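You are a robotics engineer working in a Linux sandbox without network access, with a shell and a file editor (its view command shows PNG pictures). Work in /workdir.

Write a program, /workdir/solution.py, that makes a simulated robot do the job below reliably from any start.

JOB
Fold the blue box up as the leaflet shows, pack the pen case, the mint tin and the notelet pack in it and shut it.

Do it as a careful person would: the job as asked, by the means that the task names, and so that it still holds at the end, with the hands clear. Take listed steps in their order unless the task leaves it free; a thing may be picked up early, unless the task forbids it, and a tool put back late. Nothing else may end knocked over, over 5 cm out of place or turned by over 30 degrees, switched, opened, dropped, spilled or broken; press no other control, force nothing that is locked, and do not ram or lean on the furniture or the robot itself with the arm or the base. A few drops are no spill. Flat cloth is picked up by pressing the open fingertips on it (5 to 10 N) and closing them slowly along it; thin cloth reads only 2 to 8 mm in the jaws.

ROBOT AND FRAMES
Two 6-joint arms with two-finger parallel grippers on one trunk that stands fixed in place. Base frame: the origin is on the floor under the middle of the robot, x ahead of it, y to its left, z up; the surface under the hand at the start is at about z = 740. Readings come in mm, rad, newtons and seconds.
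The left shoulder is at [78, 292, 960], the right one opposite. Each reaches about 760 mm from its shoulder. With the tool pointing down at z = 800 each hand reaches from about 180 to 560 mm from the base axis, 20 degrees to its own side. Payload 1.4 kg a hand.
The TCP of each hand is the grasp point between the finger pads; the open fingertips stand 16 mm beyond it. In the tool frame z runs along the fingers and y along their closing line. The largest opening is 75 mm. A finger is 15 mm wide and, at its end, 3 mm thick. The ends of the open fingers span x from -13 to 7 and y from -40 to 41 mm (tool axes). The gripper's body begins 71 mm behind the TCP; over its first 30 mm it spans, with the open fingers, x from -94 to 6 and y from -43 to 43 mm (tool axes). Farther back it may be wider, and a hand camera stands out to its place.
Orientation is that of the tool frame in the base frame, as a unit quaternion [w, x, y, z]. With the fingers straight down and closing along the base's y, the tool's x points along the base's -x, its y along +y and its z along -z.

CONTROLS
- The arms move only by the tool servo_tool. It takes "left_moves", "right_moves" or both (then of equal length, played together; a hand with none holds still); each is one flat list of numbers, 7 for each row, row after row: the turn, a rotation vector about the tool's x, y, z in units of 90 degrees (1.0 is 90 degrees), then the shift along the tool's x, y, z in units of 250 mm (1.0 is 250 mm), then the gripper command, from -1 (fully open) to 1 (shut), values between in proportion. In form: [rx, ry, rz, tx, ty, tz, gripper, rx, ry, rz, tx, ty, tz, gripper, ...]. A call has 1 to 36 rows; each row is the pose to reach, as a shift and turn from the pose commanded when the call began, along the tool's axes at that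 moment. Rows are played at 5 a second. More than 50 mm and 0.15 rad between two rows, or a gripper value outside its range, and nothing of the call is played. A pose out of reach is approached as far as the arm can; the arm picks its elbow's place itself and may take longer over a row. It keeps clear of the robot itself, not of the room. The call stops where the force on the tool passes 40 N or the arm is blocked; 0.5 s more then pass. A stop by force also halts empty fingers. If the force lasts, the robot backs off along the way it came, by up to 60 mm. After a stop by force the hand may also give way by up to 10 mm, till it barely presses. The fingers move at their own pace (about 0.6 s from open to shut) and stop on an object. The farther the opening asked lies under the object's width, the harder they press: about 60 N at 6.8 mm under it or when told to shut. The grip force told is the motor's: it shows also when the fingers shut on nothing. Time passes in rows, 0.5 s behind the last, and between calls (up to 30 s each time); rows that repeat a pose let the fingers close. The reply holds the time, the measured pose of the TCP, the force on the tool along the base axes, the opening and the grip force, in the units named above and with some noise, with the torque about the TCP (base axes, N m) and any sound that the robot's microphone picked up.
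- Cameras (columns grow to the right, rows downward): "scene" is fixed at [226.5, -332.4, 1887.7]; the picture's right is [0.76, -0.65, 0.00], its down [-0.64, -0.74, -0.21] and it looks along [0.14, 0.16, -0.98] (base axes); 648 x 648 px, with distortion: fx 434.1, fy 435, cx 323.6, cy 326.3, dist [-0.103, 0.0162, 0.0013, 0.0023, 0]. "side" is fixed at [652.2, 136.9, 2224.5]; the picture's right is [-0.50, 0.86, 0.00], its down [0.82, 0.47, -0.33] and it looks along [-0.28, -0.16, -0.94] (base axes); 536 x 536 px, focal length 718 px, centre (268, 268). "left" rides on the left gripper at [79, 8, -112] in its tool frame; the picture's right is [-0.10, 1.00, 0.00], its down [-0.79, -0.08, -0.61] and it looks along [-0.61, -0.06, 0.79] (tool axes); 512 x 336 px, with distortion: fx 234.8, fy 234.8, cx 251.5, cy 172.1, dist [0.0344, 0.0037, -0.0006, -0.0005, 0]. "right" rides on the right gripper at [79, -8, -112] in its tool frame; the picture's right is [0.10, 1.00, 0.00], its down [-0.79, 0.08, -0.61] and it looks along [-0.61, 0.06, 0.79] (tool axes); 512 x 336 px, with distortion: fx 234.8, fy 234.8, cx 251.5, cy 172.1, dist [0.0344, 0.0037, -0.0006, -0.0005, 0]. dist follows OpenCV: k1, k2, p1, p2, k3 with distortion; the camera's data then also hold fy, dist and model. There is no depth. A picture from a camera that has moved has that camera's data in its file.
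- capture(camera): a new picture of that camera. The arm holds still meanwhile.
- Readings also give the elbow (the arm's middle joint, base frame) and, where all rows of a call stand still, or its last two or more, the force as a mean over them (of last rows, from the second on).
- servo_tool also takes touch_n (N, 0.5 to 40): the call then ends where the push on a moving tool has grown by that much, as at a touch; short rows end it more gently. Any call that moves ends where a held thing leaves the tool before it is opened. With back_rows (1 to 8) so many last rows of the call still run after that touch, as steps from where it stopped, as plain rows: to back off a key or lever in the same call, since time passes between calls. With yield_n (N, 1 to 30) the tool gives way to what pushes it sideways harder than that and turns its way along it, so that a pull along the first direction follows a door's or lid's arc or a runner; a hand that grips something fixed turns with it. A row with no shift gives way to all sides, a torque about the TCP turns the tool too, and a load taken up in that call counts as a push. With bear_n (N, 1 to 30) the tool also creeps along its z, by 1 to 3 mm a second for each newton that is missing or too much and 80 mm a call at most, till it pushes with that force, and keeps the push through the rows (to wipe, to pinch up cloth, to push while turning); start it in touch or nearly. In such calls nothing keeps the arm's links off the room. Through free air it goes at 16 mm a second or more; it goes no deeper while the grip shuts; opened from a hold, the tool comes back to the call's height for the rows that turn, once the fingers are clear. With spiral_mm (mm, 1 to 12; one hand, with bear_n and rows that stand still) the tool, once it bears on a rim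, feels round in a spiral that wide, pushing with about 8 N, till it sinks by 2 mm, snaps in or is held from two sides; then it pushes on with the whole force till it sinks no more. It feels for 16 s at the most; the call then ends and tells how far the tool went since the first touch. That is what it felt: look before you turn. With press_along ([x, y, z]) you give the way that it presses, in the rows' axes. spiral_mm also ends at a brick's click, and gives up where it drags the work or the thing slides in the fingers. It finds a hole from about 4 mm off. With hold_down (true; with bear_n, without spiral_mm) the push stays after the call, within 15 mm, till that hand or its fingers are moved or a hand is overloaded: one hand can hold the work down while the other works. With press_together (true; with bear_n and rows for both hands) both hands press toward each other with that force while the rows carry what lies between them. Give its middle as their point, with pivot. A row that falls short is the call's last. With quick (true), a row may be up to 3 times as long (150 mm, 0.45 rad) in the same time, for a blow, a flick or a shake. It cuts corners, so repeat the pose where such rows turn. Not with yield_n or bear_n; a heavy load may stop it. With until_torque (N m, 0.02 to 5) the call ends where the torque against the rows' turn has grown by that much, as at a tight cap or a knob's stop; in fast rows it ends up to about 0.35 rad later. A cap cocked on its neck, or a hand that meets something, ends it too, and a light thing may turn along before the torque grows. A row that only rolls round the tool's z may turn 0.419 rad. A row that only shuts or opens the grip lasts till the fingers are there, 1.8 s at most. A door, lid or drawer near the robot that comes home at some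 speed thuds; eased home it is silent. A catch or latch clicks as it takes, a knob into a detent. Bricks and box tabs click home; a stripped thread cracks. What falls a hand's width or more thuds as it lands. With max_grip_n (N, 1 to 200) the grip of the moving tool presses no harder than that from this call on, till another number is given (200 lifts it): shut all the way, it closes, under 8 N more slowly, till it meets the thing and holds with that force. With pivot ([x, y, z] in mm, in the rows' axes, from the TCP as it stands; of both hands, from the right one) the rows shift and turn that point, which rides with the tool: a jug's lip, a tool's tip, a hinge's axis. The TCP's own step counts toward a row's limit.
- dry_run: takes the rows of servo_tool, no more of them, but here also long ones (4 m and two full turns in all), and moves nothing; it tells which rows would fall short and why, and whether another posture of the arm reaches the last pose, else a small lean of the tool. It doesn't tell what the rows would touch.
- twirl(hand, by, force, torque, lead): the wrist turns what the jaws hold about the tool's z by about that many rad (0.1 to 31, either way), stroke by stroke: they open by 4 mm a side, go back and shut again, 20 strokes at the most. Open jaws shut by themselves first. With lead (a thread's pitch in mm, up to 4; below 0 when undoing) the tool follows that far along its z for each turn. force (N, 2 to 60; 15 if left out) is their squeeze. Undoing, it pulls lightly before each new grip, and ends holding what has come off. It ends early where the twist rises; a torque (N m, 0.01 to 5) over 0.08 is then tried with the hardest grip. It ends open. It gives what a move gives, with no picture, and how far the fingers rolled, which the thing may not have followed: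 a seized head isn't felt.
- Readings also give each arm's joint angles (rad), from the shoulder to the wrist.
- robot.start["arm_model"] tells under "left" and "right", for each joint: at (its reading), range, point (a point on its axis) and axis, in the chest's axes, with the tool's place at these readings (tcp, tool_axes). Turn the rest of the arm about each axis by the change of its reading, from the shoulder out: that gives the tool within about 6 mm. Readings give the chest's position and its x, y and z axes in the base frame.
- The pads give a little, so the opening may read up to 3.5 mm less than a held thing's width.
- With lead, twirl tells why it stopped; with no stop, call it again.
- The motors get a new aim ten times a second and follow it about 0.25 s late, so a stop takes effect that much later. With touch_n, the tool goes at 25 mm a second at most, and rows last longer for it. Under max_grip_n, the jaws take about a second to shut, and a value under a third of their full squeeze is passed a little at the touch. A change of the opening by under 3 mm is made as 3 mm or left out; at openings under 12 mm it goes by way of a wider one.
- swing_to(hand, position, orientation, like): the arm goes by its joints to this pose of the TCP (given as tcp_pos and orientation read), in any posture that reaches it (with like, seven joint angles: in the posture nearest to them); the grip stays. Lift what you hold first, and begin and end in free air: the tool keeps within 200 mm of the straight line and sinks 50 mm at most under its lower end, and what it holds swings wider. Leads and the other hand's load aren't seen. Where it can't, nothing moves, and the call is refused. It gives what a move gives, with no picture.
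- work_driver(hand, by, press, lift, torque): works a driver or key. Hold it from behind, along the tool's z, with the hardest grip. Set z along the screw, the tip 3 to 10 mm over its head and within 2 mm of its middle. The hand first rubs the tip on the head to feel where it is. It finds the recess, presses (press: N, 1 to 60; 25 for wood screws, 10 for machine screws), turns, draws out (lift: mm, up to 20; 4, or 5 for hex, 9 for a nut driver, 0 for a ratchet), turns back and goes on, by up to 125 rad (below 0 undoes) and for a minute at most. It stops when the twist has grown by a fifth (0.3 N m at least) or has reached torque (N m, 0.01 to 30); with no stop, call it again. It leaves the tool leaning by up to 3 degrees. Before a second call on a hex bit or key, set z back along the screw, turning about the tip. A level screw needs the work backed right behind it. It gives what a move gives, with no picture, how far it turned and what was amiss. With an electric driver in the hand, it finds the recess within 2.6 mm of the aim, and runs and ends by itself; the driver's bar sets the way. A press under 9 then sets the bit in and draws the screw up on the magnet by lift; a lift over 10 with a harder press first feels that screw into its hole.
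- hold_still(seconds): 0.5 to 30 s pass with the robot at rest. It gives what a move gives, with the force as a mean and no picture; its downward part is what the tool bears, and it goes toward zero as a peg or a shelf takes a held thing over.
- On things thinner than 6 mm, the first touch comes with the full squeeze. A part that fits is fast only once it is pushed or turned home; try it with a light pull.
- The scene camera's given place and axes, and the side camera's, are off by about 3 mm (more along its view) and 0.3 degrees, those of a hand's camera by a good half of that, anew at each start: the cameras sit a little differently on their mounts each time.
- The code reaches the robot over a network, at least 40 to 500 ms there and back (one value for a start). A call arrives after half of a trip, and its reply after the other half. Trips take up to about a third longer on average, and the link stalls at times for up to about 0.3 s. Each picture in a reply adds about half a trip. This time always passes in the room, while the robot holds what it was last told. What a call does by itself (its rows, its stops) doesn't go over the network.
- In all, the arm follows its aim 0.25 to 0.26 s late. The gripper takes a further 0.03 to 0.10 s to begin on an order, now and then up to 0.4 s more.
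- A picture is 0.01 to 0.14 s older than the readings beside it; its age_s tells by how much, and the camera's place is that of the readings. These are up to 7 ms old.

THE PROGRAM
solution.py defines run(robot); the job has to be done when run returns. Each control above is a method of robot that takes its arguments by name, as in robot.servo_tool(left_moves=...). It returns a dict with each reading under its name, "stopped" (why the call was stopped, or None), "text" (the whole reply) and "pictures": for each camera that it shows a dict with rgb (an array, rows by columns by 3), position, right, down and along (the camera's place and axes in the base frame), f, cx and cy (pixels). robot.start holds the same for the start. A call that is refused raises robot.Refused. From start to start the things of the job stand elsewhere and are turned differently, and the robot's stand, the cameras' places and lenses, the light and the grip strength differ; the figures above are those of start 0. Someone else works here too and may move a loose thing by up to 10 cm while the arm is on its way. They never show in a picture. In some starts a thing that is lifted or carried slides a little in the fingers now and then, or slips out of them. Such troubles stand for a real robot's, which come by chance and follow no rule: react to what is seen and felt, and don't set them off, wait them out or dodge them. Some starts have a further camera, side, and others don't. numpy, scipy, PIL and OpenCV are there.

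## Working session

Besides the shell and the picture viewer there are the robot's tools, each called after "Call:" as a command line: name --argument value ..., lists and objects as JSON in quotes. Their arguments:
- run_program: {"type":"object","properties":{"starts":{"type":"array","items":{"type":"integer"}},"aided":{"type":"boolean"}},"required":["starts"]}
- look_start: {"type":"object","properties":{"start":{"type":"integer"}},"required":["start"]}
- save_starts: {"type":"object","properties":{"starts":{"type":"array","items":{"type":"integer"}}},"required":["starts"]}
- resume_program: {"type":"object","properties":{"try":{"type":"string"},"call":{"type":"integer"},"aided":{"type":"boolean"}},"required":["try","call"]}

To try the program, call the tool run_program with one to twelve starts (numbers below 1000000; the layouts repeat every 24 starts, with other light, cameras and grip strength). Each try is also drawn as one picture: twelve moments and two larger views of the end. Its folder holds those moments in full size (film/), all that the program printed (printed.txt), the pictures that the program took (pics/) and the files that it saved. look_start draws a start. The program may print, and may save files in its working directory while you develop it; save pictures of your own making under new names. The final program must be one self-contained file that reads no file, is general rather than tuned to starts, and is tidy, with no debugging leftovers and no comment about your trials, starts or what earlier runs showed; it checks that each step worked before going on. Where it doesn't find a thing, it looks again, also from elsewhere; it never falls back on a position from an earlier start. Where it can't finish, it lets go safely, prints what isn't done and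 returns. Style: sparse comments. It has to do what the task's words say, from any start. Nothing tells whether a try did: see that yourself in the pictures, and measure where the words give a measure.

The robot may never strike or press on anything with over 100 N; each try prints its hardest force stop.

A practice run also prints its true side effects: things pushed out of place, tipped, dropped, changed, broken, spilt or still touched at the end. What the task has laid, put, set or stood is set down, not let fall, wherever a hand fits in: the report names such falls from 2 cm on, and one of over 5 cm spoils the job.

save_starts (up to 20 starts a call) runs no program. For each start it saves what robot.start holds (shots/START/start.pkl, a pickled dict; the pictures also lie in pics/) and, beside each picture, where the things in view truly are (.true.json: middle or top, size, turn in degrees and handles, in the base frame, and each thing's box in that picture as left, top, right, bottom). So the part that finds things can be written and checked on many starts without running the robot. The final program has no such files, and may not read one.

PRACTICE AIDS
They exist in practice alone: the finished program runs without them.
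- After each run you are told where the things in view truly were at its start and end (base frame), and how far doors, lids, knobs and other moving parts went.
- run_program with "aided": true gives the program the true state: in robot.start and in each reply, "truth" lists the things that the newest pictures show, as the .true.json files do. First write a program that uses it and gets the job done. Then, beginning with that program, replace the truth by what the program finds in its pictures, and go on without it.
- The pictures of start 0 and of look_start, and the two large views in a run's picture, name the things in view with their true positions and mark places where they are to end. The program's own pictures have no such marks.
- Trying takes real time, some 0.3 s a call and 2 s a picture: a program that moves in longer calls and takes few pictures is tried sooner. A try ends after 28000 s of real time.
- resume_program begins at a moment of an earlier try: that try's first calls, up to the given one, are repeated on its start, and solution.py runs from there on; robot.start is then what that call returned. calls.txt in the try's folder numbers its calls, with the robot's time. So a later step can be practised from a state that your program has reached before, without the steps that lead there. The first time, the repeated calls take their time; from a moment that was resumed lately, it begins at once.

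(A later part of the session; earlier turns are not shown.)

```bash
cd /workdir && cat p5.py
```

```text
# ---------------------------------------------------------------- the job

class Job(Bench):
    def survey(self):
        views = self.find_box()
        x, y, yaw = self.state['place']
        if not 90 < yaw % 360 < 270:
            self.state.update(mirror=-self.state['mirror'], place=np.array([x, -y, (180 - yaw) % 360]))
        self.front, self.back = ('left', 'right')[::self.state['mirror']]
        self.leaflet, self.leaflet_width = find_leaflet(self.state, views)
        self.edge = find_table_edge(self.state, views[1])
        self.calibrate(views[1])

    def lookouts(self, hand, count):
        """Unlike postures from which the hand's camera sees the blank's outline."""
        aims = []
        for side, lean, tilt, u, v, distance in product(range(0, 360, 45), (-25, 10), (-25, 0, 25), (-70, 70),
                                                        (-140, 0, 140, 280), (130, 200)):
            R = turn(Z, side) @ turn(X, tilt) @ tool(X, lean)
            sight = R @ [-0.5, 0, 0.87]
            if sight[2] * distance < -95:
                aims.append(self.box.aim([u, v, 0] - distance * sight, R, 75, TIP))
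        batch = Aim(*stacked(aim[:2] for aim in aims), 75)
        good = np.flatnonzero((self.ease(hand, batch) > 16) & (batch.bulk()[..., 0] > 150).all(1)
                              & (batch.bulk()[..., 1] * SIGN[hand] > -150).all(1))
        q, chosen = batch.joints(hand)[good] * [3, 3, 2, 1, 1, 0.7], [0]
        for _ in range(count):
            chosen.append(norm(q[:, None] - q[chosen[1:] or chosen], axis=2).min(1).argmax())
        return [aims[good[k]] for k in sorted(chosen[1:], key=lambda k: q[k, 5])]

    def calibrate(self, overview):
        """Learn the errors of the joints' readings and of the cameras' mounts from views of the flat blank."""
        views, spread = [overview], {'place': PLACE, ('mount', 'scene'): np.array([3, 3, 6, 0.3, 0.3, 0.3])}
        for hand in SIGN:
            spread['arm', hand] = np.array([1, 1.5, 2, 2.5, 2.5, 3])
            spread['mount', hand] = np.array([1.2, 1.2, 0.5, 0.2, 0.2, 0.2])
            for aim in self.lookouts(hand, 7):
                self.travel(hand, aim)
                views.append(self.view(hand))
            self.park(hand)
        before, after = [fit(self.state, [view], {'place': PLACE})[0]['place'] for view in (overview, self.view('scene'))]
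        if norm((after - before) * [1, 1, 3]) > 4 or not self.believe(views, spread):
            raise Failed('the blank has moved')

    def side_fold(self, s):
        return Fold(('side', s), [(hand, partial(on_side, partial(side_crease, s, camera, v), lean))
                                  for lean in (15, 25, 33, 40) for v in (0, -45, 45) for hand in SIGN for camera in (1, -1)],
                    start=90, end=149, away=70, grip=200)

    def ear_fold(self, s, e):
        return Fold(('ear', s, e), [(self.back if e > 0 else self.front, partial(on_ear, s, e, flip, lean))
                                    for lean in (12, 0, -15, 30) for flip in (1, -1)], start=30, end=150, away=60, grip=30)

    def wing_fold(self, s, angles):
        return Fold(('wing', s), [(self.back, partial(on_wing, s, lean, angles)) for lean in (-18, -5, -30)],
                    start=25, end=153, away=92, grip=30)

    def flap_fold(self, angles):
        return Fold('flap', [(self.back, partial(on_flap, x, lean, angles)) for lean in (15, 30) for x in (10, 40)],
                    start=10, end=135, away=55, grip=30)

    def site(self, favourite, folds, angles):
        """A place for the box near the favourite one, on the table and with all these folds in reach."""
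        shifts = np.array(list(product(range(-60, 61, 10), range(-40, 41, 10), range(-12, 13, 4))))
        boxes = stacked(map(self.at, favourite + shifts))
        outline = np.stack([boxes.point(p) for p in corners(HOME, angles)], 1)
        ease = [np.max([self.ease(hand, *stages(fold, boxes, pose)) for hand, pose in fold.ways], 0) for fold in folds]
        ease += [self.room(outline) / 2, (boxes.origin[:, 0] - self.edge - 75) / 2]
        return favourite + shifts[np.argmax(np.min(ease, 0).clip(max=8) - norm(shifts * [1, 1, 3], axis=1) / 30)]

    def plan(self):
        tray = {**SHUT, 'back': 42, 'lid': 5, 'flap': 0, ('wing', 1): 0, ('wing', -1): 0}
        self.work = self.site([390, 10, 180], [self.side_fold(s) for s in (1, -1)] + [self.flap_fold(tray)]
                              + [self.ear_fold(s, e) for s in (1, -1) for e in (1, -1)], {})
        self.turned = self.site([440, 110, 150], [self.wing_fold(s, tray) for s in (1, -1)], tray)
        sweeps = (self.state['place'], {}), (self.work + [0, 45, 0], {}), (self.turned, SHUT)
        used = np.any([drawn(to_cells(along_edges(corners(self.at(place), angles))), MAP.shape[:2])
                       for end, angles in sweeps for place in np.linspace(self.work, end, 8)], 0)
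        self.free = cv2.distanceTransform(np.uint8(~used), cv2.DIST_L2, 5) * CELL
        self.items = {name: self.locate(name) for name in ITEMS}
        self.sideways = max(self.sideways, *[abs(item.origin[1]) + 110 for item in self.items.values()])

    def make_room(self, name):
        """Set the item aside if it lies where the box or the hands will go."""
        def gaps(item):
            centres, radius = np.array([item.point(ball[:3]) for ball in balls_of(name)]), balls_of(name)[0, 3]
            others = [other.point(balls_of(key)[:, :3]) for key, other in self.items.items() if key != name]
            return [gap.min(0) - radius for gap in (sample(self.free, to_cells(centres)), centres[..., 0] - self.edge,
                                                    cKDTree(np.concatenate(others)).query(centres)[0] - 30,
                                                    self.room(centres[..., None, :]))]

        item = self.items[name] = self.items.get(name) or self.locate(name)
        hand = 'left' if item.origin[1] > 0 else 'right'
        if gaps(item)[0] > 15 and self.grasp_ease(hand, (0, 15), item) > 8:
            return
        spots = stacked(standing(x, y, yaw, 1) for x in range(220, 620, 20) for yaw in range(0, 180, 30)
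                        for y in SIGN[hand] * np.arange(100, 461, 20))
        hand, grasp = self.pick(name)
        ease = [3 * self.grasp_ease(hand, way, spots) for way in (grasp, (0, 15))]
        k = np.argmax(np.min(gaps(spots) + ease, 0).clip(max=36) - norm(spots.origin - item.origin, axis=1) / 40)
        self.put(name, hand, grasp, lambda box: Frame(spots.origin[k], spots.R[k]), 20)

    def hook(self, hand, crease, inset, opening, press, grip, seconds):
        """Press one finger on the card, catch its edge with the other, and rock the hand to lift that edge."""
        def rock(tilt, width, push=0, height=0):
            return tip(crease(self.box), complex(inset, 2 + height), -tilt, width, HIND_FINGER, -1j * push)

        self.go(hand, rock(-2, opening, height=9), step=25, max_grip_n=grip)
        self.settle(hand)
        self.go(hand, rock(-2, opening, height=-1), rock(-2, opening, press), step=6)
        self.go(hand, rock(-2, WALL + inset, press).but(width=0), rest=2)
        self.go(hand, rock(33, self.width(hand) - 4, 0.85 * press).but(width=0), swing=4)
        self.wait(seconds)
        if 0.8 < self.width(hand) < 8:
            return True
        self.go(hand, rock(33, self.width(hand), 10).but(width=0), rock(30, 75, 10), rock(28, 75, height=3), rock(10, 75, height=30))
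        return False

    def hover(self, crease, box):
        return tip(crease(box), 19 + 70j, 0, 75, HIND_FINGER)

    def lift_side(self):
        ways = [(hand, partial(side_crease, s, camera, v)) for s in (1, -1) if self.state.get(('side', s), 0) < 55
                for v in (0, -30, 30, -60, 60) for hand in SIGN for camera in (1, -1)
                if self.box.point([s * 165, v, 0])[0] > self.edge or s < 0]
        hand, crease = self.choose(ways, lambda crease: [self.hover(crease, self.box)] + [
            tip(crease(self.box), 19, tilt, 65, HIND_FINGER) for tilt in (5, -38)])
        name = 'side', crease.args[0]
        self.state.setdefault(name, 0)
        for _ in range(8):
            self.approach(hand, partial(self.hover, crease), [name])
            stroke = (19, 75, 27, 11) if self.state[name] < 12 else (6, 66, 20, 25)
            if self.hook(hand, crease, *stroke, seconds=3):
                break
            self.state[name] = min(self.state[name] + 15, 40)
        else:
            raise Failed('its edge does not come up')
        self.go(hand, on_side(crease, 15, self.box, 122, -9))
        self.wait(4)
        self.go(hand, on_side(crease, 15, self.box, 92, -9))
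        self.state[name] = 68
        self.let_go(hand, opening=44, away=80)

    def bring_blank(self):
        ways = [way for s in (1, -1) if ('side', s) in self.state for way in self.side_fold(s).ways]
        for _ in range(4):
            start = self.state['place']
            if norm((self.work - start) * [1, 1, 3]) < 14:
                return
            for share in 1, 0.7, 0.4:
                places = np.linspace(start, start + share * (self.work - start), 3)
                with suppress(Failed):
                    hand, pose = self.choose(ways, lambda pose: [pose(self.at(p), away=a) for p in places for a in (0, 70)])
                    break
            else:
                break
            self.park(OTHER[hand])
            self.pinch(hand, pose, 70, 200, loose=[('side', 1), ('side', -1)])
            self.drag(hand, pose, places[-1])
            self.let_go(hand, opening=44)
            self.look(hand)
        raise Failed('it does not get there')

    def crease(self, fold, loose=()):
        """Pinch a panel and hold it folded so far that it springs back to about a right angle."""
        hand, pose = self.choose(fold.ways, partial(stages, fold, self.box))
        if not self.aim[OTHER[hand]].force.any():
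            self.park(OTHER[hand])
        start, rest = max(fold.start, self.state.setdefault(fold.panel, 0)), 0.68 * fold.end - 14.5
        self.pinch(hand, partial(pose, angle=start), fold.away, fold.grip, loose=loose)
        self.go(hand, *[pose(self.box, angle) for angle in np.linspace(start, fold.end, 7)], step=20, swing=7)
        self.wait(8)
        self.check_grip(hand, CARD)
        self.state[fold.panel] = rest
        self.go(hand, *[pose(self.box, angle) for angle in np.linspace(fold.end, rest, 4)],
                pose(self.box, rest).but(width=26), step=20, rest=2)
        self.go(hand, pose(self.box, rest, fold.away).but(width=26), step=25)

    def fold_side(self, s):
        self.bring_blank()
        self.crease(self.side_fold(s), [('side', s)])

    def fold_ear(self, s, e):
        hand = self.back if e > 0 else self.front
        self.release(hand)
        if not self.aim[OTHER[hand]].force.any():
            self.park(hand)
        self.hold_down(OTHER[hand], -e * 120, 15)
        self.crease(self.ear_fold(s, e))

    def lift_front(self):
        self.release(self.back)
        self.park(self.back)
        self.state.setdefault('top', 0)
        for _ in range(4):
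            self.approach(self.front, partial(self.hover, top_crease), ['top'])
            if self.state['top'] > 7:
                return
            self.hook(self.front, top_crease, 19, 75, 27, 11, seconds=6)
            self.state['top'] = 8
        raise Failed('its edge does not come up')

    def push_front(self, angle, place, tilt, width, force=0):
        return tip(self.box, FRONT - (place + 1.5j) * arc(-angle), tilt, width, FORE_FINGER, 1j * force * arc(-angle))

    def raise_front(self):
        """Scoop the wall up, and break the crease of its top while the jaws keep the next crease straight."""
        def scoop(box, place):
            return tip(box, place, 50, 40, FORE_FINGER)

        def clamp(angle, tilt, push=0):
            return tip(self.box, FRONT - (WALL - 2) * arc(-angle) + 3j * (angle < 50), tilt, push=push)

        hand = self.front
        self.travel(hand, scoop(self.box, -208 + 60j))
        self.hold_down(self.back, 55, 22)
        self.approach(hand, partial(scoop, place=-208 + 60j))
        self.go(hand, scoop(self.box, -208 + 12j), step=20)
        self.settle(hand)
        self.go(hand, scoop(self.box, -205 + 4.5j), scoop(self.box, -182 + 4.5j), *[self.push_front(*row) for row in (
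            (15, 66, 50, 40, 2), (38, 64, 50, 40, 3), (65, 62, 25, 40, 3), (88, 56, 2, 40, 3))], step=8)
        self.state.update(front=45)
        self.go(hand, self.push_front(88, 46, 2, 24, 2), step=8, max_grip_n=45)
        self.go(hand, clamp(87, 2).but(width=12), clamp(87, 2), rest=2)
        self.check_grip(hand, CARD)
        self.go(hand, clamp(70, 10, -2j), clamp(55, 15, -4j), clamp(40, 8, -1 - 8j), clamp(25, 0, -2 - 10j),
                clamp(20, -25, -2 - 10j), step=8, swing=4)
        self.wait(6)
        self.check_grip(hand, CARD)
        self.go(hand, clamp(36, 2), clamp(36, 2).but(width=40), step=10, rest=2)
        self.state.update(front=34, top=50)

    def roll_front(self):
        """Push the wall up against the ears and roll its inner part down over them."""
        def roll(height, tilt, width, push):
            return tip(self.box, complex(-93, height), tilt, width, FORE_FINGER, push)

        hand = self.front
        self.hold_down(self.back, 55, 22)
        self.approach(hand, lambda box: tip(box, -170 + 70j, 25, 75, FORE_FINGER), ['front', 'top', 'inner'])
        self.go(hand, *[self.push_front(*row) for row in (
            (20, 56, 30, 75), (42, 42, 30, 75, 2), (62, 40, 30, 75, 3), (90, 36.5, 35, 75, 5))], step=12, max_grip_n=200)
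        self.go(hand, *[roll(*row) for row in (
            (38, 66, 75, 4), (38, 66, 42, 4), (38, 56, 42, 5 - 2j), (38, 40, 38, 5 - 5j), (38, 22, 35, 4 - 8j),
            (36, 0, 30, 4 - 8j), (24, 0, 30, 4 - 8j), (14, 0, 28, 3 - 8j), (5, 0, 28, 2 - 10j))], step=5, swing=5, rest=1)
        self.go(hand, roll(5, 0, 12, -10j).but(width=0), rest=3)
        self.check_grip(hand, 9)
        self.go(hand, roll(6, 0, 10, -3j).but(width=0), tip(self.box, -88.2 + 8j, width=30), rest=2)
        self.go(hand, on_front(self.box, 70).but(width=30), step=20)
        self.state.update(front=90, top=78, inner=102)

    def lock_front(self):
        def press(camera, box, height, force=0):
            return box.aim([0, -88 - 0.15 * force * camera, height], tool(camera * Y), 0, TIP, -force * Z)

        self.release(self.back)
        self.park(self.back)
        hand, pose = self.choose([(self.front, partial(press, camera)) for camera in (-1, 1)], lambda pose: [pose(self.box, 51)])
        self.approach(hand, partial(pose, height=90))
        self.go(hand, pose(self.box, 58), step=15)
        self.settle(hand)
        self.go(hand, pose(self.box, 53), pose(self.box, 51, 8), pose(self.box, 51, 16), pose(self.box, 51, 24), step=4)
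        if abs(self.lag(hand)[2] + 4) > 7:
            raise Failed('the wall does not stand')
        self.release(hand)
        self.state.update(top=88, inner=92)
        if not self.clicks:
            raise Failed('the tabs do not click')

    def raise_back(self):
        """Tip the tray to get a finger under the lid, and hold the back wall up with it."""
        hand = self.back
        self.hold_tray()
        self.drag(self.front, on_front, self.work + [0, 30, 0])
        self.look(self.front)
        box = self.box
        self.travel(hand, tip(box, 405 + 150j, -50, 75, HIND_FINGER))
        self.go(self.front, on_front(box.hinged(-93 * Y, X, 15)), swing=3, carrying=True)
        self.go(hand, tip(box, 405 + 66j, -50, 75, HIND_FINGER), under_lid(box, 18, 0, 170, -50, 75), step=25)
        self.go(self.front, on_front(box).but(force=-4 * Z), swing=3)
        self.go(hand, *[under_lid(box, back, lid, 165, tilt, 75) for back, lid, tilt in (
            (35, 5, -50), (60, 10, -45), (80, 10, -40), (90, 24, -28))], step=25)
        self.wait(8)
        self.state.update(back=42, lid=5)
        self.go(hand, *[under_lid(box, back, 0, place, -42, 75) for back, place in (
            (92, 165), (70, 165), (48, 165), (34, 170), (34, 245))], step=25)
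        self.travel(hand, tip(box, 340 + 210j, -25, 50))
        self.look(hand, ['back', 'lid'])
        if self.state['back'] < 25:
            raise Failed('the lid stays flat')

    def bring_tray(self, goal):
        self.hold_tray()
        if norm((goal - self.state['place']) * [1, 1, 3]) > 14:
            self.drag(self.front, on_front, goal)
            self.hold_tray()

    def fold_wing(self, s):
        self.bring_tray(self.turned)
        self.crease(self.wing_fold(s, self.state), ['back'])

    def fold_flap(self):
        self.travel(self.back, tip(self.at(self.work), 340 + 210j, -25, 50))
        self.bring_tray(self.work)
        self.crease(self.flap_fold(self.state), ['back'])
        self.park(self.back)
        self.release(self.front)

    def pack(self, name):
        def slot(box):
            u, v, yaw = SLOTS[name]
            return box.child([u, 3 + v * self.state['mirror'], CARD], turn(Z, yaw) * [1, self.state['mirror'], 1])

        self.park(*SIGN)
        self.put(name, *self.pick(name, slot(self.box)), slot, 68)

    def shut(self):
        """Tip the lid over; with a finger behind the box, bend the flap in and lower the lid."""
        def stop(place, tilt, width):
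            return tip(self.box, place, tilt, width, FORE_FINGER, 1)

        def behind(place, force=0):
            return tip(self.box, place, -45, push=-force, x=-20)

        front, back = self.front, self.back
        self.travel(back, tip(self.box, 340 + 210j, -25))
        self.hold_tray()
        self.look(back, ['back'])
        self.go(back, *[under_lid(self.box, *row) for row in (
            (30, 7, 225, -35), (10, 4, 205, -45), (12, 4, 165, -58), (38, 7, 157, -58), (60, 10, 150, -55),
            (80, 12, 140, -50, 0, 1), (90, 15, 130, -45, 0, 2), (90, 32, 120, -45, 0, 2))], step=22)
        self.go(front, stop(-93 + 22j, 0, 18), stop(-93 + 22j, 0, 18), stop(-93 + 40j, 10, 20), stop(-93 + 42j, 50, 20), step=10)
        self.go(back, under_lid(self.box, 90, 45, 116, -40, 0, 2), under_lid(self.box, 90, 60, 113, -40, 0, 2), step=12)
        self.state.update(back=90, lid=59)
        if self.lag(back)[2] > 9:
            raise Failed('a wing catches on a side')
        self.go(front, stop(-135 + 50j, 50, 30), stop(-150 + 120j, 40, 70), step=18)
        self.look(front, ['lid'])
        self.go(front, astride(self.box, 52, 50, 25, 36), astride(self.box, 66, 60, 25, 32, -2j), step=15)
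        self.go(back, under_lid(self.box, 90, 45, 110, -40), behind(125 + 110j), behind(115 + 30j), behind(96 + 30j, 1), step=20)
        self.move({front: [astride(self.box, 68, 108, 25, 27, 4)], back: [behind(95 + 30j, 3)]}, step=5, swing=4, rest=2)
        self.go(front, astride(self.box, 82, 105, 25, 27, 4 - 3j), step=5)
        self.move({front: [astride(self.box, 83, 60, 25, 10, -4j)], back: [behind(95 + 30j, 1)]}, step=5, swing=4)
        self.go(front, astride(self.box, 90, 0, 15, -10, -12j), step=5)
        self.wait(8)
        self.state.update(SHUT)
        self.release(front)
        self.go(back, behind(130 + 80j))
        self.look(front, ['lid'])
        if self.state['lid'] < 85:
            raise Failed('the lid stands open')

    def steps(self):
        return [('find the box', self.survey), ('find the things', self.plan),
                *[(f'set the {name} aside', partial(self.make_room, name)) for name in ITEMS],
                ('lift a side', self.lift_side), ('bring the blank within reach', self.bring_blank),
                ('lift the other side', self.lift_side),
                *[('fold a side up', partial(self.fold_side, s)) for s in (1, -1)],
                *[('fold an ear in', partial(self.fold_ear, s, e)) for e in (1, -1) for s in (1, -1)],
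                ('lift the front wall', self.lift_front), ('fold the front wall up', self.raise_front),
                ('fold the inner wall down', self.roll_front), ('lock the front wall', self.lock_front),
                ('fold the back wall up', self.raise_back),
                *[('fold a wing in', partial(self.fold_wing, s)) for s in (1, -1)], ('fold the flap in', self.fold_flap),
                *[(f'pack the {name}', partial(self.pack, name)) for name in ITEMS], ('shut the lid', self.shut)]

    def attempt(self, step):
        for _ in range(3):
            try:
                return step()
            except Failed:
                self.withdraw()
                self.find_box()
        step()


def run(robot):
    job = Job(robot)
    steps = job.steps()
    for k, (what, step) in enumerate(steps):
        try:
            job.attempt(step)
        except Failed as trouble:
            job.withdraw()
            print(f'Could not {what}: {trouble}. Not done:', ', '.join(name for name, _ in steps[k:]))
            return
    job.park(*SIGN)
```

```bash
cd /workdir && cat dv.py mock.py mk.sh lg.sh
```

```text
import pickle, builtins, os, glob, traceback, time, sys
np.set_printoptions(precision=1,suppress=True,linewidth=200)
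def log(*a):
    with open('log.txt','a') as f: builtins.print(*[round(float(x),1) if isinstance(x,(float,np.floating)) else x for x in a],file=f)
BASEPIV={'back wall':(0,91.6),'front wall':(0,-91.6),'left side':(-96.5,0),'right side':(96.5,0)}
def short(k): return k if isinstance(k,str) else k[0][0]+''.join('+' if v>0 else '-' for v in k[1:])
class Spy:
    def __init__(s,robot,n=0): s.r=robot; s.n=n; s.start=robot.start; s.Refused=robot.Refused; s.T={}; s.t=0
    def __getattr__(s,k):
        def f(**kw):
            r=getattr(s.r,k)(**kw); s.n+=1; s.t=r.get('time',s.t)
            if k=='capture': s.T.update({t['name']:t for t in r.get('truth',[])})
            else: s.T={}
            if k!='capture':
                x=[l for l in r['text'].split('\n') if l and not l.startswith(('time','left_','right_','chest')) and 'joints allow' not in l and 'stops so far' not in l and 'held still' not in l]
                if x: log('  !!',s.n,[l[:150] for l in x])
            return r
        return f
class Dev(Job):
    trace=False; shown={}; tb=None
    def truth(s):
        T=s.robot.T; m=s.state['mirror']; out={}
        if 'blue box' in T:
            A=[(0,0)];B=[T['blue box']['centre'][:2]]
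            for n,p in BASEPIV.items():
                if 'blue box '+n in T: A.append(p);B.append(T['blue box '+n]['pivot'][:2])
            A=np.array(A);B=np.array(B);a=A-A.mean(0);b=B-B.mean(0); y=rad(T['blue box']['yaw'])
            th=np.arctan2((a[:,0]*b[:,1]-a[:,1]*b[:,0]).sum()+3300*np.sin(y),(a*b).sum()+3300*np.cos(y)); o=B.mean(0)-rotation(th*Z)[:2,:2]@A.mean(0)
            out['place']=np.array([o[0],o[1]*m,(deg(th) if m>0 else 180-deg(th))%360]); out['tilt']=T['blue box'].get('tilt',0); s.tb=s.at(out['place'])
        N={'front':'front wall','top':'wall top','inner':'inner wall','back':'back wall','lid':'lid','flap':'lid flap'}
        for k in(1,-1):
            w='right' if k*m>0 else 'left'; N['side',k]=w+' side'; N['wing',k]=w+' lid wing'; N['ear',k,1]=w+' back ear'; N['ear',k,-1]=w+' front ear'
        out.update({k:T['blue box '+n]['now'] for k,n in N.items() if 'blue box '+n in T})
        return out
    def report(s,tag,est=True):
        t=s.truth(); w=[]
        if t:
            for k,v in t.items():
                if k=='place': continue
                e=s.state.get(k,0); bad=est and k!='tilt' and abs(e-v)>4
                if abs(v-s.shown.get(k,0))>1.9 or bad: w.append('%s=%.0f'%(short(k),v)+('(%.0f)'%e if bad else '')); s.shown[k]=v
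            log('  ',tag,s.robot.n,t.get('place'),*(['err',s.state['place']-t['place']] if est and 'place' in t else []),*w)
        else:
            for k in PANELS:
                if abs(s.state.get(k,0)-s.shown.get(k,0))>1.9: s.shown[k]=s.state[k]; w.append('%s~%.0f'%(short(k),s.state[k]))
            log('  ',tag,s.robot.n,s.state['place'],*w)
    def agreement(s,*a):
        s.ag=Job.agreement(s,*a); return s.ag
    def view(s,c):
        p=s.robot.capture(camera=c)['pictures'][c]; j=s.joints(c) if c in SIGN else None
        v=View(c,p,j); v.n=s.robot.n; v.rec=(v.n,c,{**p,'rgb':cv2.imencode('.png',p['rgb'])[1]},j); return v
    def believe(s,views,spread,**g):
        with open('looks.pkl','ab') as f: pickle.dump((s.robot.n,{**s.state,**g},spread,[v.rec for v in views],s.truth()),f)
        ok=Job.believe(s,views,spread,**g); s.report('look %.2f'%s.ag); return ok
    def rep(s,h,tag=''):
        a=s.aim[h]; b=s.tb or s.box; P=s.pose(h)
        log('  ',s.robot.n,tag,h[0],'at',b.local(P.point(a.at)),'lag',s.lag(h)@b.R,'F',np.round(s.reply[h+'_force']@b.R).astype(int),'w',s.width(h),int(s.reply[h+'_gripper_force']))
    def peek(s):
        if AIDED:
            for c in ('side' if 'side' in s.robot.start['pictures'] else 'scene',)+tuple(h for h in SIGN if s.aim[h].point[2]<930): s.robot.capture(camera=c)
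            s.report('    true',False)
    def move(s,paths,**k):
        fr=[f.name for f in traceback.extract_stack()][-3:-1]; who=fr[0] if fr[1]=='go' else fr[1]
        if s.trace and who not in('travel','park','approach','let_go','hold_down','pinch'):
            n=max(map(len,paths.values()))
            for i in range(n):
                Job.move(s,{h:[p[min(i,len(p)-1)]] for h,p in paths.items()},**{**k,'rest':k.get('rest',0)*(i==n-1)})
                for h in paths: s.rep(h,who)
                s.peek()
        else:
            Job.move(s,paths,**k)
            if who not in('travel','park','approach','let_go'):
                for h in paths: s.rep(h,who)
    def wait(s,seconds):
        Job.wait(s,seconds); s.peek()
    def withdraw(s):
        e=sys.exc_info()[1]
        if e: log('FAILED',s.robot.n,e,[f.name for f in traceback.extract_tb(e.__traceback__)][1:]); s.peek()
        Job.withdraw(s)
_find=find_item
def find_item(state,view,name,level=0):
    it,e=_find(state,view,name,level); t=JOB.robot.T.get(name)
    log('   item',JOB.robot.n,name,view.camera,level,it and it.origin[:2],it and deg(np.arctan2(it.R[1,0],it.R[0,0]))%180,'e',e,*(['true',t['centre'],t['yaw']%180,t['tilt']] if t else []))
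    return it,e
class Mock(Dev):
    def believe(s,views,spread,**g):
        if g:
            import dev; o,th=dev.flatpose(s.robot.r.T); s.state['place']=np.array([*o,deg(th)%360])
        return True
    def view(s,c):
        if c not in s.cache: s.cache[c]=Dev.view(s,c)
        return s.cache[c]
    def check_grip(s,*a): pass
    def rep(s,*a): pass
    def peek(s): pass
    def lag(s,h): return ZERO
    def hook(s,*a,**k): Job.hook(s,*a,**k); s.clicks=1; return True
    def locate(s,name): t=s.robot.r.T[name]; s.last=standing(*t['centre'][:2],t['yaw'],1); return s.last
    def pick(s,name,*a): s.last=s.items[name]; return Job.pick(s,name,*a)
    def put(s,name,hand,grasp,spot,away): s.last=spot(s.box); log('  put',name,hand,grasp,s.last.origin[:2]); Job.put(s,name,hand,grasp,spot,away)
    def choose(s,ways,aims):
        h,p=Job.choose(s,ways,aims); e=s.ease(h,*aims(p))
        if e<6: log('  tight',s.step,e,h,[getattr(a,'args',a) for a in p.args if not isinstance(a,dict)])
        return h,p
    def play(s,rows,o):
        m=min((s.ease(h,a),margin(a.joints(h)),h) for r in rows for h,a in r.items())
        if m[0]<1: log('  LOW',s.step,[f.name for f in traceback.extract_stack()][-6:-3],*m)
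        Job.play(s,rows,o)
def run(robot):
    global JOB,AIDED,find_item
    mock=hasattr(robot,'mock') and robot.mock is True; AIDED='truth' in robot.start; first=0; states={}
    if mock:
        j=Mock(Spy(robot)); j.cache={}; find_item=lambda *a:(j.last,0); log('=========',robot.layout)
    elif RESUME:
        first=RESUME[1]; n,d=pickle.load(open('/workdir/runs/%s/states.pkl'%RESUME[0],'rb'))[first]
        j=Dev.__new__(Dev); j.__dict__.update(pickle.loads(d)); j.robot=Spy(robot,n); j.robot.start={**robot.start,'pictures':j.cams}; AIDED=j.aided
        j.aim={h:Aim(*a) for h,a in j.aim.items()}; j.items={k:Frame(*v) for k,v in j.items.items()}; j.leaflet=Frame(*j.leaflet)
    else: j=Dev(Spy(robot)); j.cams=list(robot.start['pictures']); j.aided=AIDED
    JOB=j; t0=time.time()
    try:
        for k,(what,step) in list(enumerate(j.steps()))[first:None if mock else STOP]:
            j.step=k; j.trace=k in TRACE and not mock
            if not mock:
                d={a:b for a,b in j.__dict__.items() if a not in('robot','tb')}; d['reply']={a:b for a,b in j.reply.items() if a!='pictures'}
                d.update(aim={h:tuple(a) for h,a in j.aim.items()},items={a:tuple(b) for a,b in j.items.items()},leaflet=tuple(j.leaflet))
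                states[k]=j.robot.n,pickle.dumps(d); pickle.dump(states,open('states.pkl','wb'))
                log('STEP',k,what,'call',j.robot.n,'t',int(j.robot.t),'real',int(time.time()-t0))
            step() if mock or k>=NORETRY else j.attempt(step)
            if k==0 and not mock: log('  calib',*[j.state['arm',h] for h in SIGN])
            if k==1: log('  plan',j.work,j.turned,'edge',j.edge,'leaflet',j.leaflet.origin[:2],j.leaflet_width)
        else: log('END ok','t',int(j.robot.t),'real',int(time.time()-t0))
        j.peek()
        if STOP is None: j.park(*SIGN); j.shown={}; j.peek()
    except Failed as e: log('GAVE UP',j.step,j.robot.n,e,[f.name for f in traceback.extract_tb(e.__traceback__)][1:]); j.peek()
    except Exception: log('CRASH',j.step,traceback.format_exc()[-700:])
import sys,runpy,os,numpy as np,dev,p1
from p1 import forward,inverse,rotation,SIGN
class M:
    Refused=RuntimeError; mock=True
    def __init__(s,n):
        s.start=dev.start(n); s.T=dev.truth(n); s.start['truth']=list(s.T.values()); s.layout=n
        s.p={h:forward(h,np.delete(s.start[h+'_joint angles'],2))[:2] for h in SIGN}; s.w={h:75 for h in SIGN}; s.n=0; s.t=0
    def rep(s):
        r=dict(s.start); r['text']=''; s.n+=1; r['time']=s.t
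        for h in SIGN: r[h+'_joint angles']=np.insert(inverse(h,*s.p[h]),2,0); r[h+'_tcp_pos']=s.p[h][0]; r[h+'_gripper_width']=s.w[h]
        return r
    def servo_tool(s,**k):
        for h in SIGN:
            if h+'_moves' in k:
                m=np.reshape(k[h+'_moves'],(-1,7)); p,R=s.p[h]; r=m[-1]; m0=np.r_[np.zeros((1,7)),m]
                assert np.linalg.norm(np.diff(m0,axis=0)[:,3:6],axis=1).max()<0.2 and len(m)<=36
                assert max(np.linalg.norm(p1.rotvec(rotation(a[:3]*np.pi/2).T@rotation(b[:3]*np.pi/2))) for a,b in zip(m0,m))<0.15
                s.p[h]=(p+R@r[3:6]*250,R@rotation(r[:3]*np.pi/2)); s.w[h]=(1-r[6])*37.5
        s.t+=len(m)/5+.7
        return s.rep()
    def capture(s,camera): return s.start
    def hold_still(s,seconds): assert .5<=seconds<=30; s.t+=seconds; return s.rep()
if __name__=='__main__':
    src=os.path.abspath('solution.py'); os.makedirs('/tmp/mock',exist_ok=True); os.chdir('/tmp/mock')
    if os.path.exists('log.txt'): os.remove('log.txt')
    for n in (range(24) if sys.argv[1]=='all' else map(int,sys.argv[1:])):
        m=M(n); runpy.run_path(src)['run'](m); print('mock ok',n,'calls',m.n,'time',int(m.t))
#!/bin/bash
# usage: mk.sh 'STOP=10;TRACE=(15,)'
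cd /workdir; cat p1.py p2.py p3.py p4.py p5.py > lib.py; (cat lib.py; echo; echo "STOP=None;RESUME=None;TRACE=();NORETRY=99"; echo "$1"; cat dv.py) > solution.py
#!/bin/bash
# lg.sh run_start from to : compact log between steps
sed -n "/^STEP $2 /,/^STEP $3 /p" /workdir/runs/$1/log.txt | sed -e 's/  */ /g; s/\[ /[/g; s/ \]/]/g; s/\. / /g; s/\.\]/]/g' | cut -c1-${4:-170}
```

```bash
cd /workdir && ./lg.sh 043_start22 5 9 200 | cut -c1-220 | head -150
```

```text
STEP 5 lift a side call 57 t 90 real 124
 look 0.85 60 [409 120.2 174.3] err [4.3 -9 -0.5] s+=0(-8)
 62 hook l at [71.7 -1.7 13.5] lag [-0.5 0.5 2.5] F [0 0 2] w 75.0 0
 63 hook l at [82.8 -7.6 -3.9] lag [10.6 -5.4 -5.9] F [-5 -2 26] w 74.9 0
 64 hook l at [84.6 -8.3 -5.1] lag [12.4 -6.2 -7.1] F [1 -1 27] w 63.4 6
 65 hook l at [71.2 -4.3 -3] lag [-1.1 -2.2 -5] F [2 -2 22] w 40.3 0
 true 69 [402 121 175.1] s+=8
 70 hook l at [66 -3.7 27.8] lag [0.9 -0.8 -4.2] F [-4 1 -1] w 75.0 0
 look 0.83 73 [402 121.4 175] err [4 -9 -0.5] s+=8(-5)
 75 hook l at [71.8 -1.1 13.4] lag [-0.9 0.9 2.4] F [-1 0 1] w 75.0 0
 76 hook l at [81.9 -7.9 -4.3] lag [9.2 -6 -6.3] F [-4 0 24] w 74.4 0
 77 hook l at [84.9 -8 -4.8] lag [12.2 -6.1 -6.8] F [0 -1 27] w 64.8 6
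 78 hook l at [81 -4.5 -2.1] lag [8.3 -2.5 -4.1] F [-4 2 20] w 43.7 14
 true 82 [405.2 120.6 174.8] s+=41
 83 hook l at [76 -3.2 28.2] lag [0.1 -0.9 -3.8] F [-4 2 -1] w 74.7 0
 look 0.81 86 [406 120.6 174.4] err [4.3 -8.7 -0.4] s+=22(31)
 88 hook l at [85.3 -2.3 12] lag [-0 0.1 1] F [-1 0 2] w 65.7 0
 89 hook l at [91.7 -5.5 -0.6] lag [6.4 -3 -2.6] F [1 -1 20] w 65.9 0
 90 hook l at [88 -6.7 -0.3] lag [2.7 -4.3 -2.3] F [5 0 26] w 44.2 14
 91 hook l at [90.8 -5.2 4] lag [5.5 -2.7 2] F [1 0 18] w 38.7 20
 true 95 [404.6 121 174.7] s+=62
 96 hook l at [83.3 -2.6 29.5] lag [-0.5 -0.1 -2.5] F [-4 0 1] w 74.6 0
 look 0.83 99 [406.8 120 174.7] err [3.7 -8.5 -0.5] s+=33(40)
 101 hook l at [86.3 -2.6 11.9] lag [0.3 0.2 0.9] F [0 0 1] w 65.6 0
 102 hook l at [91.1 -5.6 -0.6] lag [5.1 -2.8 -2.6] F [0 -1 20] w 65.7 0
 103 hook l at [86.9 -6.5 0.2] lag [0.9 -3.7 -1.8] F [0 1 17] w 38.1 6
 !! 104 ['stopped in row 1 (left hand): the force on the tool passed its limit at 40 N (the readings are from after the stop); the commanded pose is now the mea']
FAILED 104 stopped in row 1 (left hand): the force on the tool passed its limit at 40 N (the readings are from after the stop); the commanded pose is now the measured one ['lift_side', 'hook', 'go', '
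 true 107 [403.4 121 175.3] s+=57
 look 0.94 117 [409 120.4 175] err [3.3 -8.7 -0.4] s+=34(39)
 look 0.79 120 [409 120.4 175] err [3.4 -8.5 -0.5] s+=34(39)
 122 hook l at [92.4 -3.9 11.8] lag [6 -1.2 0.8] F [0 -1 2] w 65.7 0
 123 hook l at [92.4 -6 -0.7] lag [6.1 -3.3 -2.7] F [1 -1 20] w 65.7 0
 124 hook l at [88.2 -5.7 -0.7] lag [1.9 -3 -2.7] F [2 0 20] w 40.4 10
 125 hook l at [89.1 -2.9 7.8] lag [2.8 -0.2 5.8] F [-4 1 20] w 28.1 18
 true 128 [407.8 121 175.2] s+=120
 129 lift_side l at [85.7 -0.9 8.9] lag [-2.8 1.7 3.1] F [0 0 2] w 2.5 22
 true 132 [412.6 119 175.3]
 133 lift_side l at [92.3 -2 3.9] lag [-3.6 2.2 -2.6] F [-4 1 0] w 2.5 23
STEP 6 bring the blank within reach call 135 t 187 real 273
 look 0.80 139 [409.6 121 175.9] err [3.6 -8.9 -0.7] s+=69
 141 pinch l at [97.2 -4.4 23.6] lag [5 -1.9 0.1] F [2 -1 2] w 56.3 0
 142 pinch l at [92.2 -2.9 14.3] lag [0 -0.4 -1.2] F [1 0 1] w 2.1 53
 143 drag l at [115.6 101.9 15.7] lag [-2.5 -1.1 0.2] F [3 -3 0] w 2.1 52
 look 0.86 147 [379 21.4 178] err [3.2 -9.2 -0.5]
STEP 7 lift the other side call 147 t 199 real 295
 look 0.67 150 [379 21.4 178] err [4.2 -9.5 -0.7] s-=1(5)
 152 hook l at [-77.4 -33.2 7.2] lag [5.2 -3.5 -3.8] F [3 -1 1] w 75.0 0
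 153 hook l at [-78 -35.1 -1.1] lag [4.6 -5.4 -3.1] F [3 1 27] w 74.2 0
 154 hook l at [-80.9 -35.5 -1.6] lag [1.6 -5.9 -3.6] F [-1 2 27] w 69.3 13
 155 hook l at [-76 -33.8 -5.4] lag [6.5 -4.1 -7.4] F [0 0 23] w 56.8 0
 !! 156 ['stopped (left hand): the force on the tool passed its limit at 40 N (the readings are from after the stop); the commanded pose is now the measured one']
 true 158 [384.4 21.4 177.2] s-=19
 159 hook l at [-121.2 1.3 127.4] lag [-44.5 31.9 95.4] F [6 -3 -1] w 74.8 0
 look 0.75 162 [384.4 21.4 177.2] err [3.3 -9.7 -0.5] s-=19(15)
 164 hook l at [-139.8 2.7 108.5] lag [-45.2 32.3 97.5] F [11 -5 -2] w 65.8 0
 165 hook l at [-124.8 -17.8 16.6] lag [-30.2 11.8 14.6] F [2 0 2] w 65.8 0
 166 hook l at [-121.5 -19.2 10.7] lag [-26.9 10.5 8.7] F [1 -1 0] w 41.8 0
 167 hook l at [-80.4 -33.7 -7.2] lag [14.2 -4.1 -9.2] F [-2 1 0] w 0.0 40
 true 170 [381.8 21.2 177.6]
 171 hook l at [-132.1 -4.4 118.5] lag [-34.7 25 86.5] F [6 -4 0] w 74.4 0
 look 0.75 174 [381.9 21.3 177.5] err [3.5 -9.9 -0.5]
 176 hook l at [-139.4 3.6 108.7] lag [-44.7 33.1 97.7] F [7 -3 0] w 66.4 0
 177 hook l at [-124.9 -16.3 17] lag [-30.2 13.2 15] F [3 0 1] w 66.4 0
 178 hook l at [-122.4 -20.1 10.8] lag [-27.7 9.5 8.8] F [6 -3 0] w 46.4 0
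 179 hook l at [-79.9 -35.1 -7.8] lag [14.8 -5.5 -9.8] F [-4 3 -3] w 0.0 22
 true 182 [382.2 21.2 177.6]
 183 hook l at [-129.7 -5.2 116.9] lag [-35.3 24.3 84.9] F [8 -3 -1] w 75.0 0
 look 0.71 186 [382.1 21.3 177.5] err [3.9 -9.7 -0.5]
 188 hook l at [-140.8 4.4 108.9] lag [-45.7 34.1 97.9] F [10 -6 -3] w 66.0 0
 189 hook l at [-125.6 -17.1 17] lag [-30.5 12.5 15] F [-2 2 0] w 66.0 0
 190 hook l at [-121.6 -19.9 11.5] lag [-26.5 9.8 9.5] F [3 -1 -1] w 34.3 0
 191 hook l at [-83.5 -33.7 -5.9] lag [11.6 -4.1 -7.9] F [-3 2 1] w 0.0 29
 true 194 [375.2 21.2 178.8]
 195 hook l at [-138.2 -2.6 117.8] lag [-35.4 25.2 85.8] F [6 -2 -1] w 75.0 0
 look 0.75 198 [374.9 21 178.8] err [3.5 -9.4 -0.6]
 200 hook l at [-138 5 106.3] lag [-43.3 34.7 95.3] F [7 -4 0] w 66.0 0
 201 hook l at [-124.4 -16.4 15.7] lag [-29.8 13.3 13.7] F [6 -3 1] w 66.0 0
 202 hook l at [-121.6 -19.5 10.3] lag [-26.9 10.2 8.3] F [2 -2 -1] w 34.1 0
 203 hook l at [-84.5 -33.4 -5.8] lag [10.1 -3.7 -7.8] F [-3 0 2] w 0.0 28
 true 206 [369.2 21.2 180] s-=16
 207 hook l at [-135.6 -1.6 115.3] lag [-34.7 25.9 83.3] F [6 -4 -1] w 75.0 0
 look 0.75 210 [369.1 21.3 179.9] err [3.7 -9.6 -0.6]
 212 hook l at [-138.6 6.9 103.5] lag [-44 36.3 92.5] F [5 -3 2] w 66.3 0
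 213 hook l at [-125 -15.5 16.4] lag [-30.4 13.9 14.4] F [-4 2 0] w 66.3 0
 214 hook l at [-122.2 -20.2 8.9] lag [-27.6 9.2 6.9] F [6 -2 0] w 42.9 0
 215 hook l at [-83.7 -34.2 -7.8] lag [10.9 -4.8 -9.8] F [2 -1 2] w 0.0 15
 true 218 [371.2 21.6 179.6]
 219 hook l at [-128.2 -3.2 112.9] lag [-35.8 26.5 80.9] F [2 -1 0] w 74.5 0
 look 0.76 222 [371.1 21.7 179.5] err [3.6 -9.6 -0.5]
 224 hook l at [-138.8 4.7 105.6] lag [-44.3 34.3 94.6] F [8 -4 -1] w 65.5 0
 225 hook l at [-124.9 -16.9 15.7] lag [-30.3 12.7 13.7] F [8 -4 1] w 65.5 0
 226 hook l at [-122.3 -21 11.3] lag [-27.8 8.7 9.3] F [-6 4 -1] w 33.5 0
 227 hook l at [-87.8 -32.3 -4.8] lag [6.7 -2.6 -6.8] F [-1 1 1] w 0.0 40
 true 230 [365.8 21.6 180.5]
 231 hook l at [-135.5 -1.5 113] lag [-35.1 26.5 81] F [7 -4 -1] w 75.0 0
 look 0.75 234 [365.9 21.5 180.6] err [3.6 -9.5 -0.6]
 236 hook l at [-139.3 6.8 102] lag [-44.8 36.2 91] F [7 -4 -1] w 66.0 0
 237 hook l at [-124.7 -16.4 15.7] lag [-30.2 13 13.7] F [-1 0 0] w 66.0 0
 238 hook l at [-122 -19.2 9.7] lag [-27.6 10.2 7.7] F [-8 5 -1] w 46.0 0
 239 hook l at [-83 -33.9 -8.6] lag [11.4 -4.5 -10.6] F [-2 1 0] w 0.0 30
 true 242 [366.4 21.8 180.4]
 243 hook l at [-130 -2.9 111.3] lag [-36.1 26.4 79.3] F [6 -3 0] w 75.0 0
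FAILED 243 its edge does not come up ['lift_side']
 true 245 [366.4 21.8 180.4]
 look 0.87 255 [366.4 21.6 180.3] err [4.4 -8.3 -0.5]
 look 0.74 258 [366.4 21.8 180.4] err [3.4 -9.9 -0.7]
 260 hook l at [-138.2 35.7 108] lag [-44.2 34.7 97] F [7 -4 -3] w 66.3 0
 261 hook l at [-124.5 11.1 15.2] lag [-30.6 10.1 13.2] F [5 -3 1] w 66.3 0
 262 hook l at [-122.4 8 11.2] lag [-28.5 7 9.2] F [9 -5 0] w 14.2 0
 263 hook l at [-93 -5.3 -0.6] lag [0.9 -6.3 -2.6] F [-4 3 0] w 0.0 27
 true 266 [362.2 21.8 181.2]
 267 hook l at [-132.1 29.5 115.4] lag [-34 27.1 83.4] F [7 -5 -2] w 74.7 0
 look 0.72 270 [362.1 21.7 181.3] err [3.8 -9.8 -0.7]
 272 hook l at [-138.9 35.8 104.9] lag [-44.7 34.7 93.9] F [9 -5 -2] w 65.8 0
 273 hook l at [-126.8 11.2 15.8] lag [-32.6 10.2 13.8] F [-8 5 -1] w 65.8 0
 274 hook l at [-123.9 5.7 10.1] lag [-29.7 4.7 8.1] F [-8 5 -2] w 41.8 0
 275 hook l at [-88.4 -8.4 -6.9] lag [5.8 -9.4 -8.9] F [-4 4 -1] w 0.0 40
 true 278 [363.4 22.2 181.1]
 279 hook l at [-127.7 28.1 114.3] lag [-34.7 26.9 82.3] F [6 -5 0] w 74.4 0
 look 0.75 282 [363.4 22.3 181] err [3.7 -9.8 -0.6]
 284 hook l at [-137.9 36.6 105.4] lag [-43.8 35.8 94.4] F [2 0 0] w 66.4 0
 285 hook l at [-123.4 10.2 14.9] lag [-29.3 9.5 12.9] F [-5 3 0] w 66.4 0
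 286 hook l at [-122.7 6.7 11.1] lag [-28.5 5.9 9.1] F [-7 5 -2] w 38.4 0
 287 hook l at [-87.5 -7.6 -7.2] lag [6.7 -8.4 -9.2] F [-2 2 2] w 0.0 22
 true 290 [364.4 22.4 180.9]
 291 hook l at [-126.6 28.3 115.2] lag [-33.5 27.6 83.2] F [-2 2 -1] w 75.0 0
 look 0.74 294 [364.4 22.3 181] err [3.2 -9.6 -0.7]
 296 hook l at [-136 36.8 105.2] lag [-42.3 36.1 94.2] F [5 -4 -1] w 66.3 0
 297 hook l at [-124.9 11 16.8] lag [-31.3 10.2 14.8] F [-1 1 1] w 66.3 0
 298 hook l at [-121.2 7.6 10.1] lag [-27.5 6.9 8.1] F [-4 3 -2] w 30.9 0
 299 hook l at [-89.5 -6.2 -4] lag [4.1 -6.9 -6] F [-2 2 0] w 0.0 10
 true 302 [358.8 22.2 181.8]
 303 hook l at [-132.4 30.3 114.3] lag [-33.2 28.1 82.3] F [6 -6 -1] w 74.6 0
 look 0.76 306 [358.9 22.2 181.8] err [3.4 -9.6 -0.7]
 308 hook l at [-136.4 37 104.1] lag [-42.7 36.2 93.1] F [6 -3 -1] w 65.6 0
 309 hook l at [-123.4 10.5 14.2] lag [-29.7 9.7 12.2] F [-3 3 0] w 65.6 0
 310 hook l at [-120.6 8.5 10.2] lag [-26.9 7.8 8.2] F [-7 5 -2] w 37.6 0
 311 hook l at [-88.5 -6.2 -5.5] lag [5.2 -7 -7.5] F [-1 2 1] w 0.0 40
 true 314 [355.6 22.6 182.1]
 315 hook l at [-130.7 29.7 114.7] lag [-33.7 28 82.7] F [5 -4 -1] w 74.6 0
 look 0.73 318 [355.6 22.6 182.1] err [3.9 -9.4 -0.4]
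 320 hook l at [-137.1 37.3 102.3] lag [-43 37.1 91.3] F [9 -7 -1] w 65.6 0
 321 hook l at [-124.4 10.5 15.3] lag [-30.4 10.3 13.3] F [1 0 1] w 65.6 0
 322 hook l at [-122.7 6.4 9.3] lag [-28.6 6.2 7.3] F [7 -5 0] w 41.7 0
 323 hook l at [-86.8 -7.3 -7.6] lag [7.3 -7.4 -9.6] F [2 -2 2] w 0.0 40
 true 326 [356.6 23.4 182.1]
 327 hook l at [-127.4 27.9 112.7] lag [-34.3 27 80.7] F [6 -4 0] w 74.6 0
 look 0.75 330 [356.4 23.3 182.2] err [3.7 -9.7 -0.5]
 332 hook l at [-136.7 36.9 103.2] lag [-42.8 36.2 92.2] F [8 -4 -2] w 65.6 0
```

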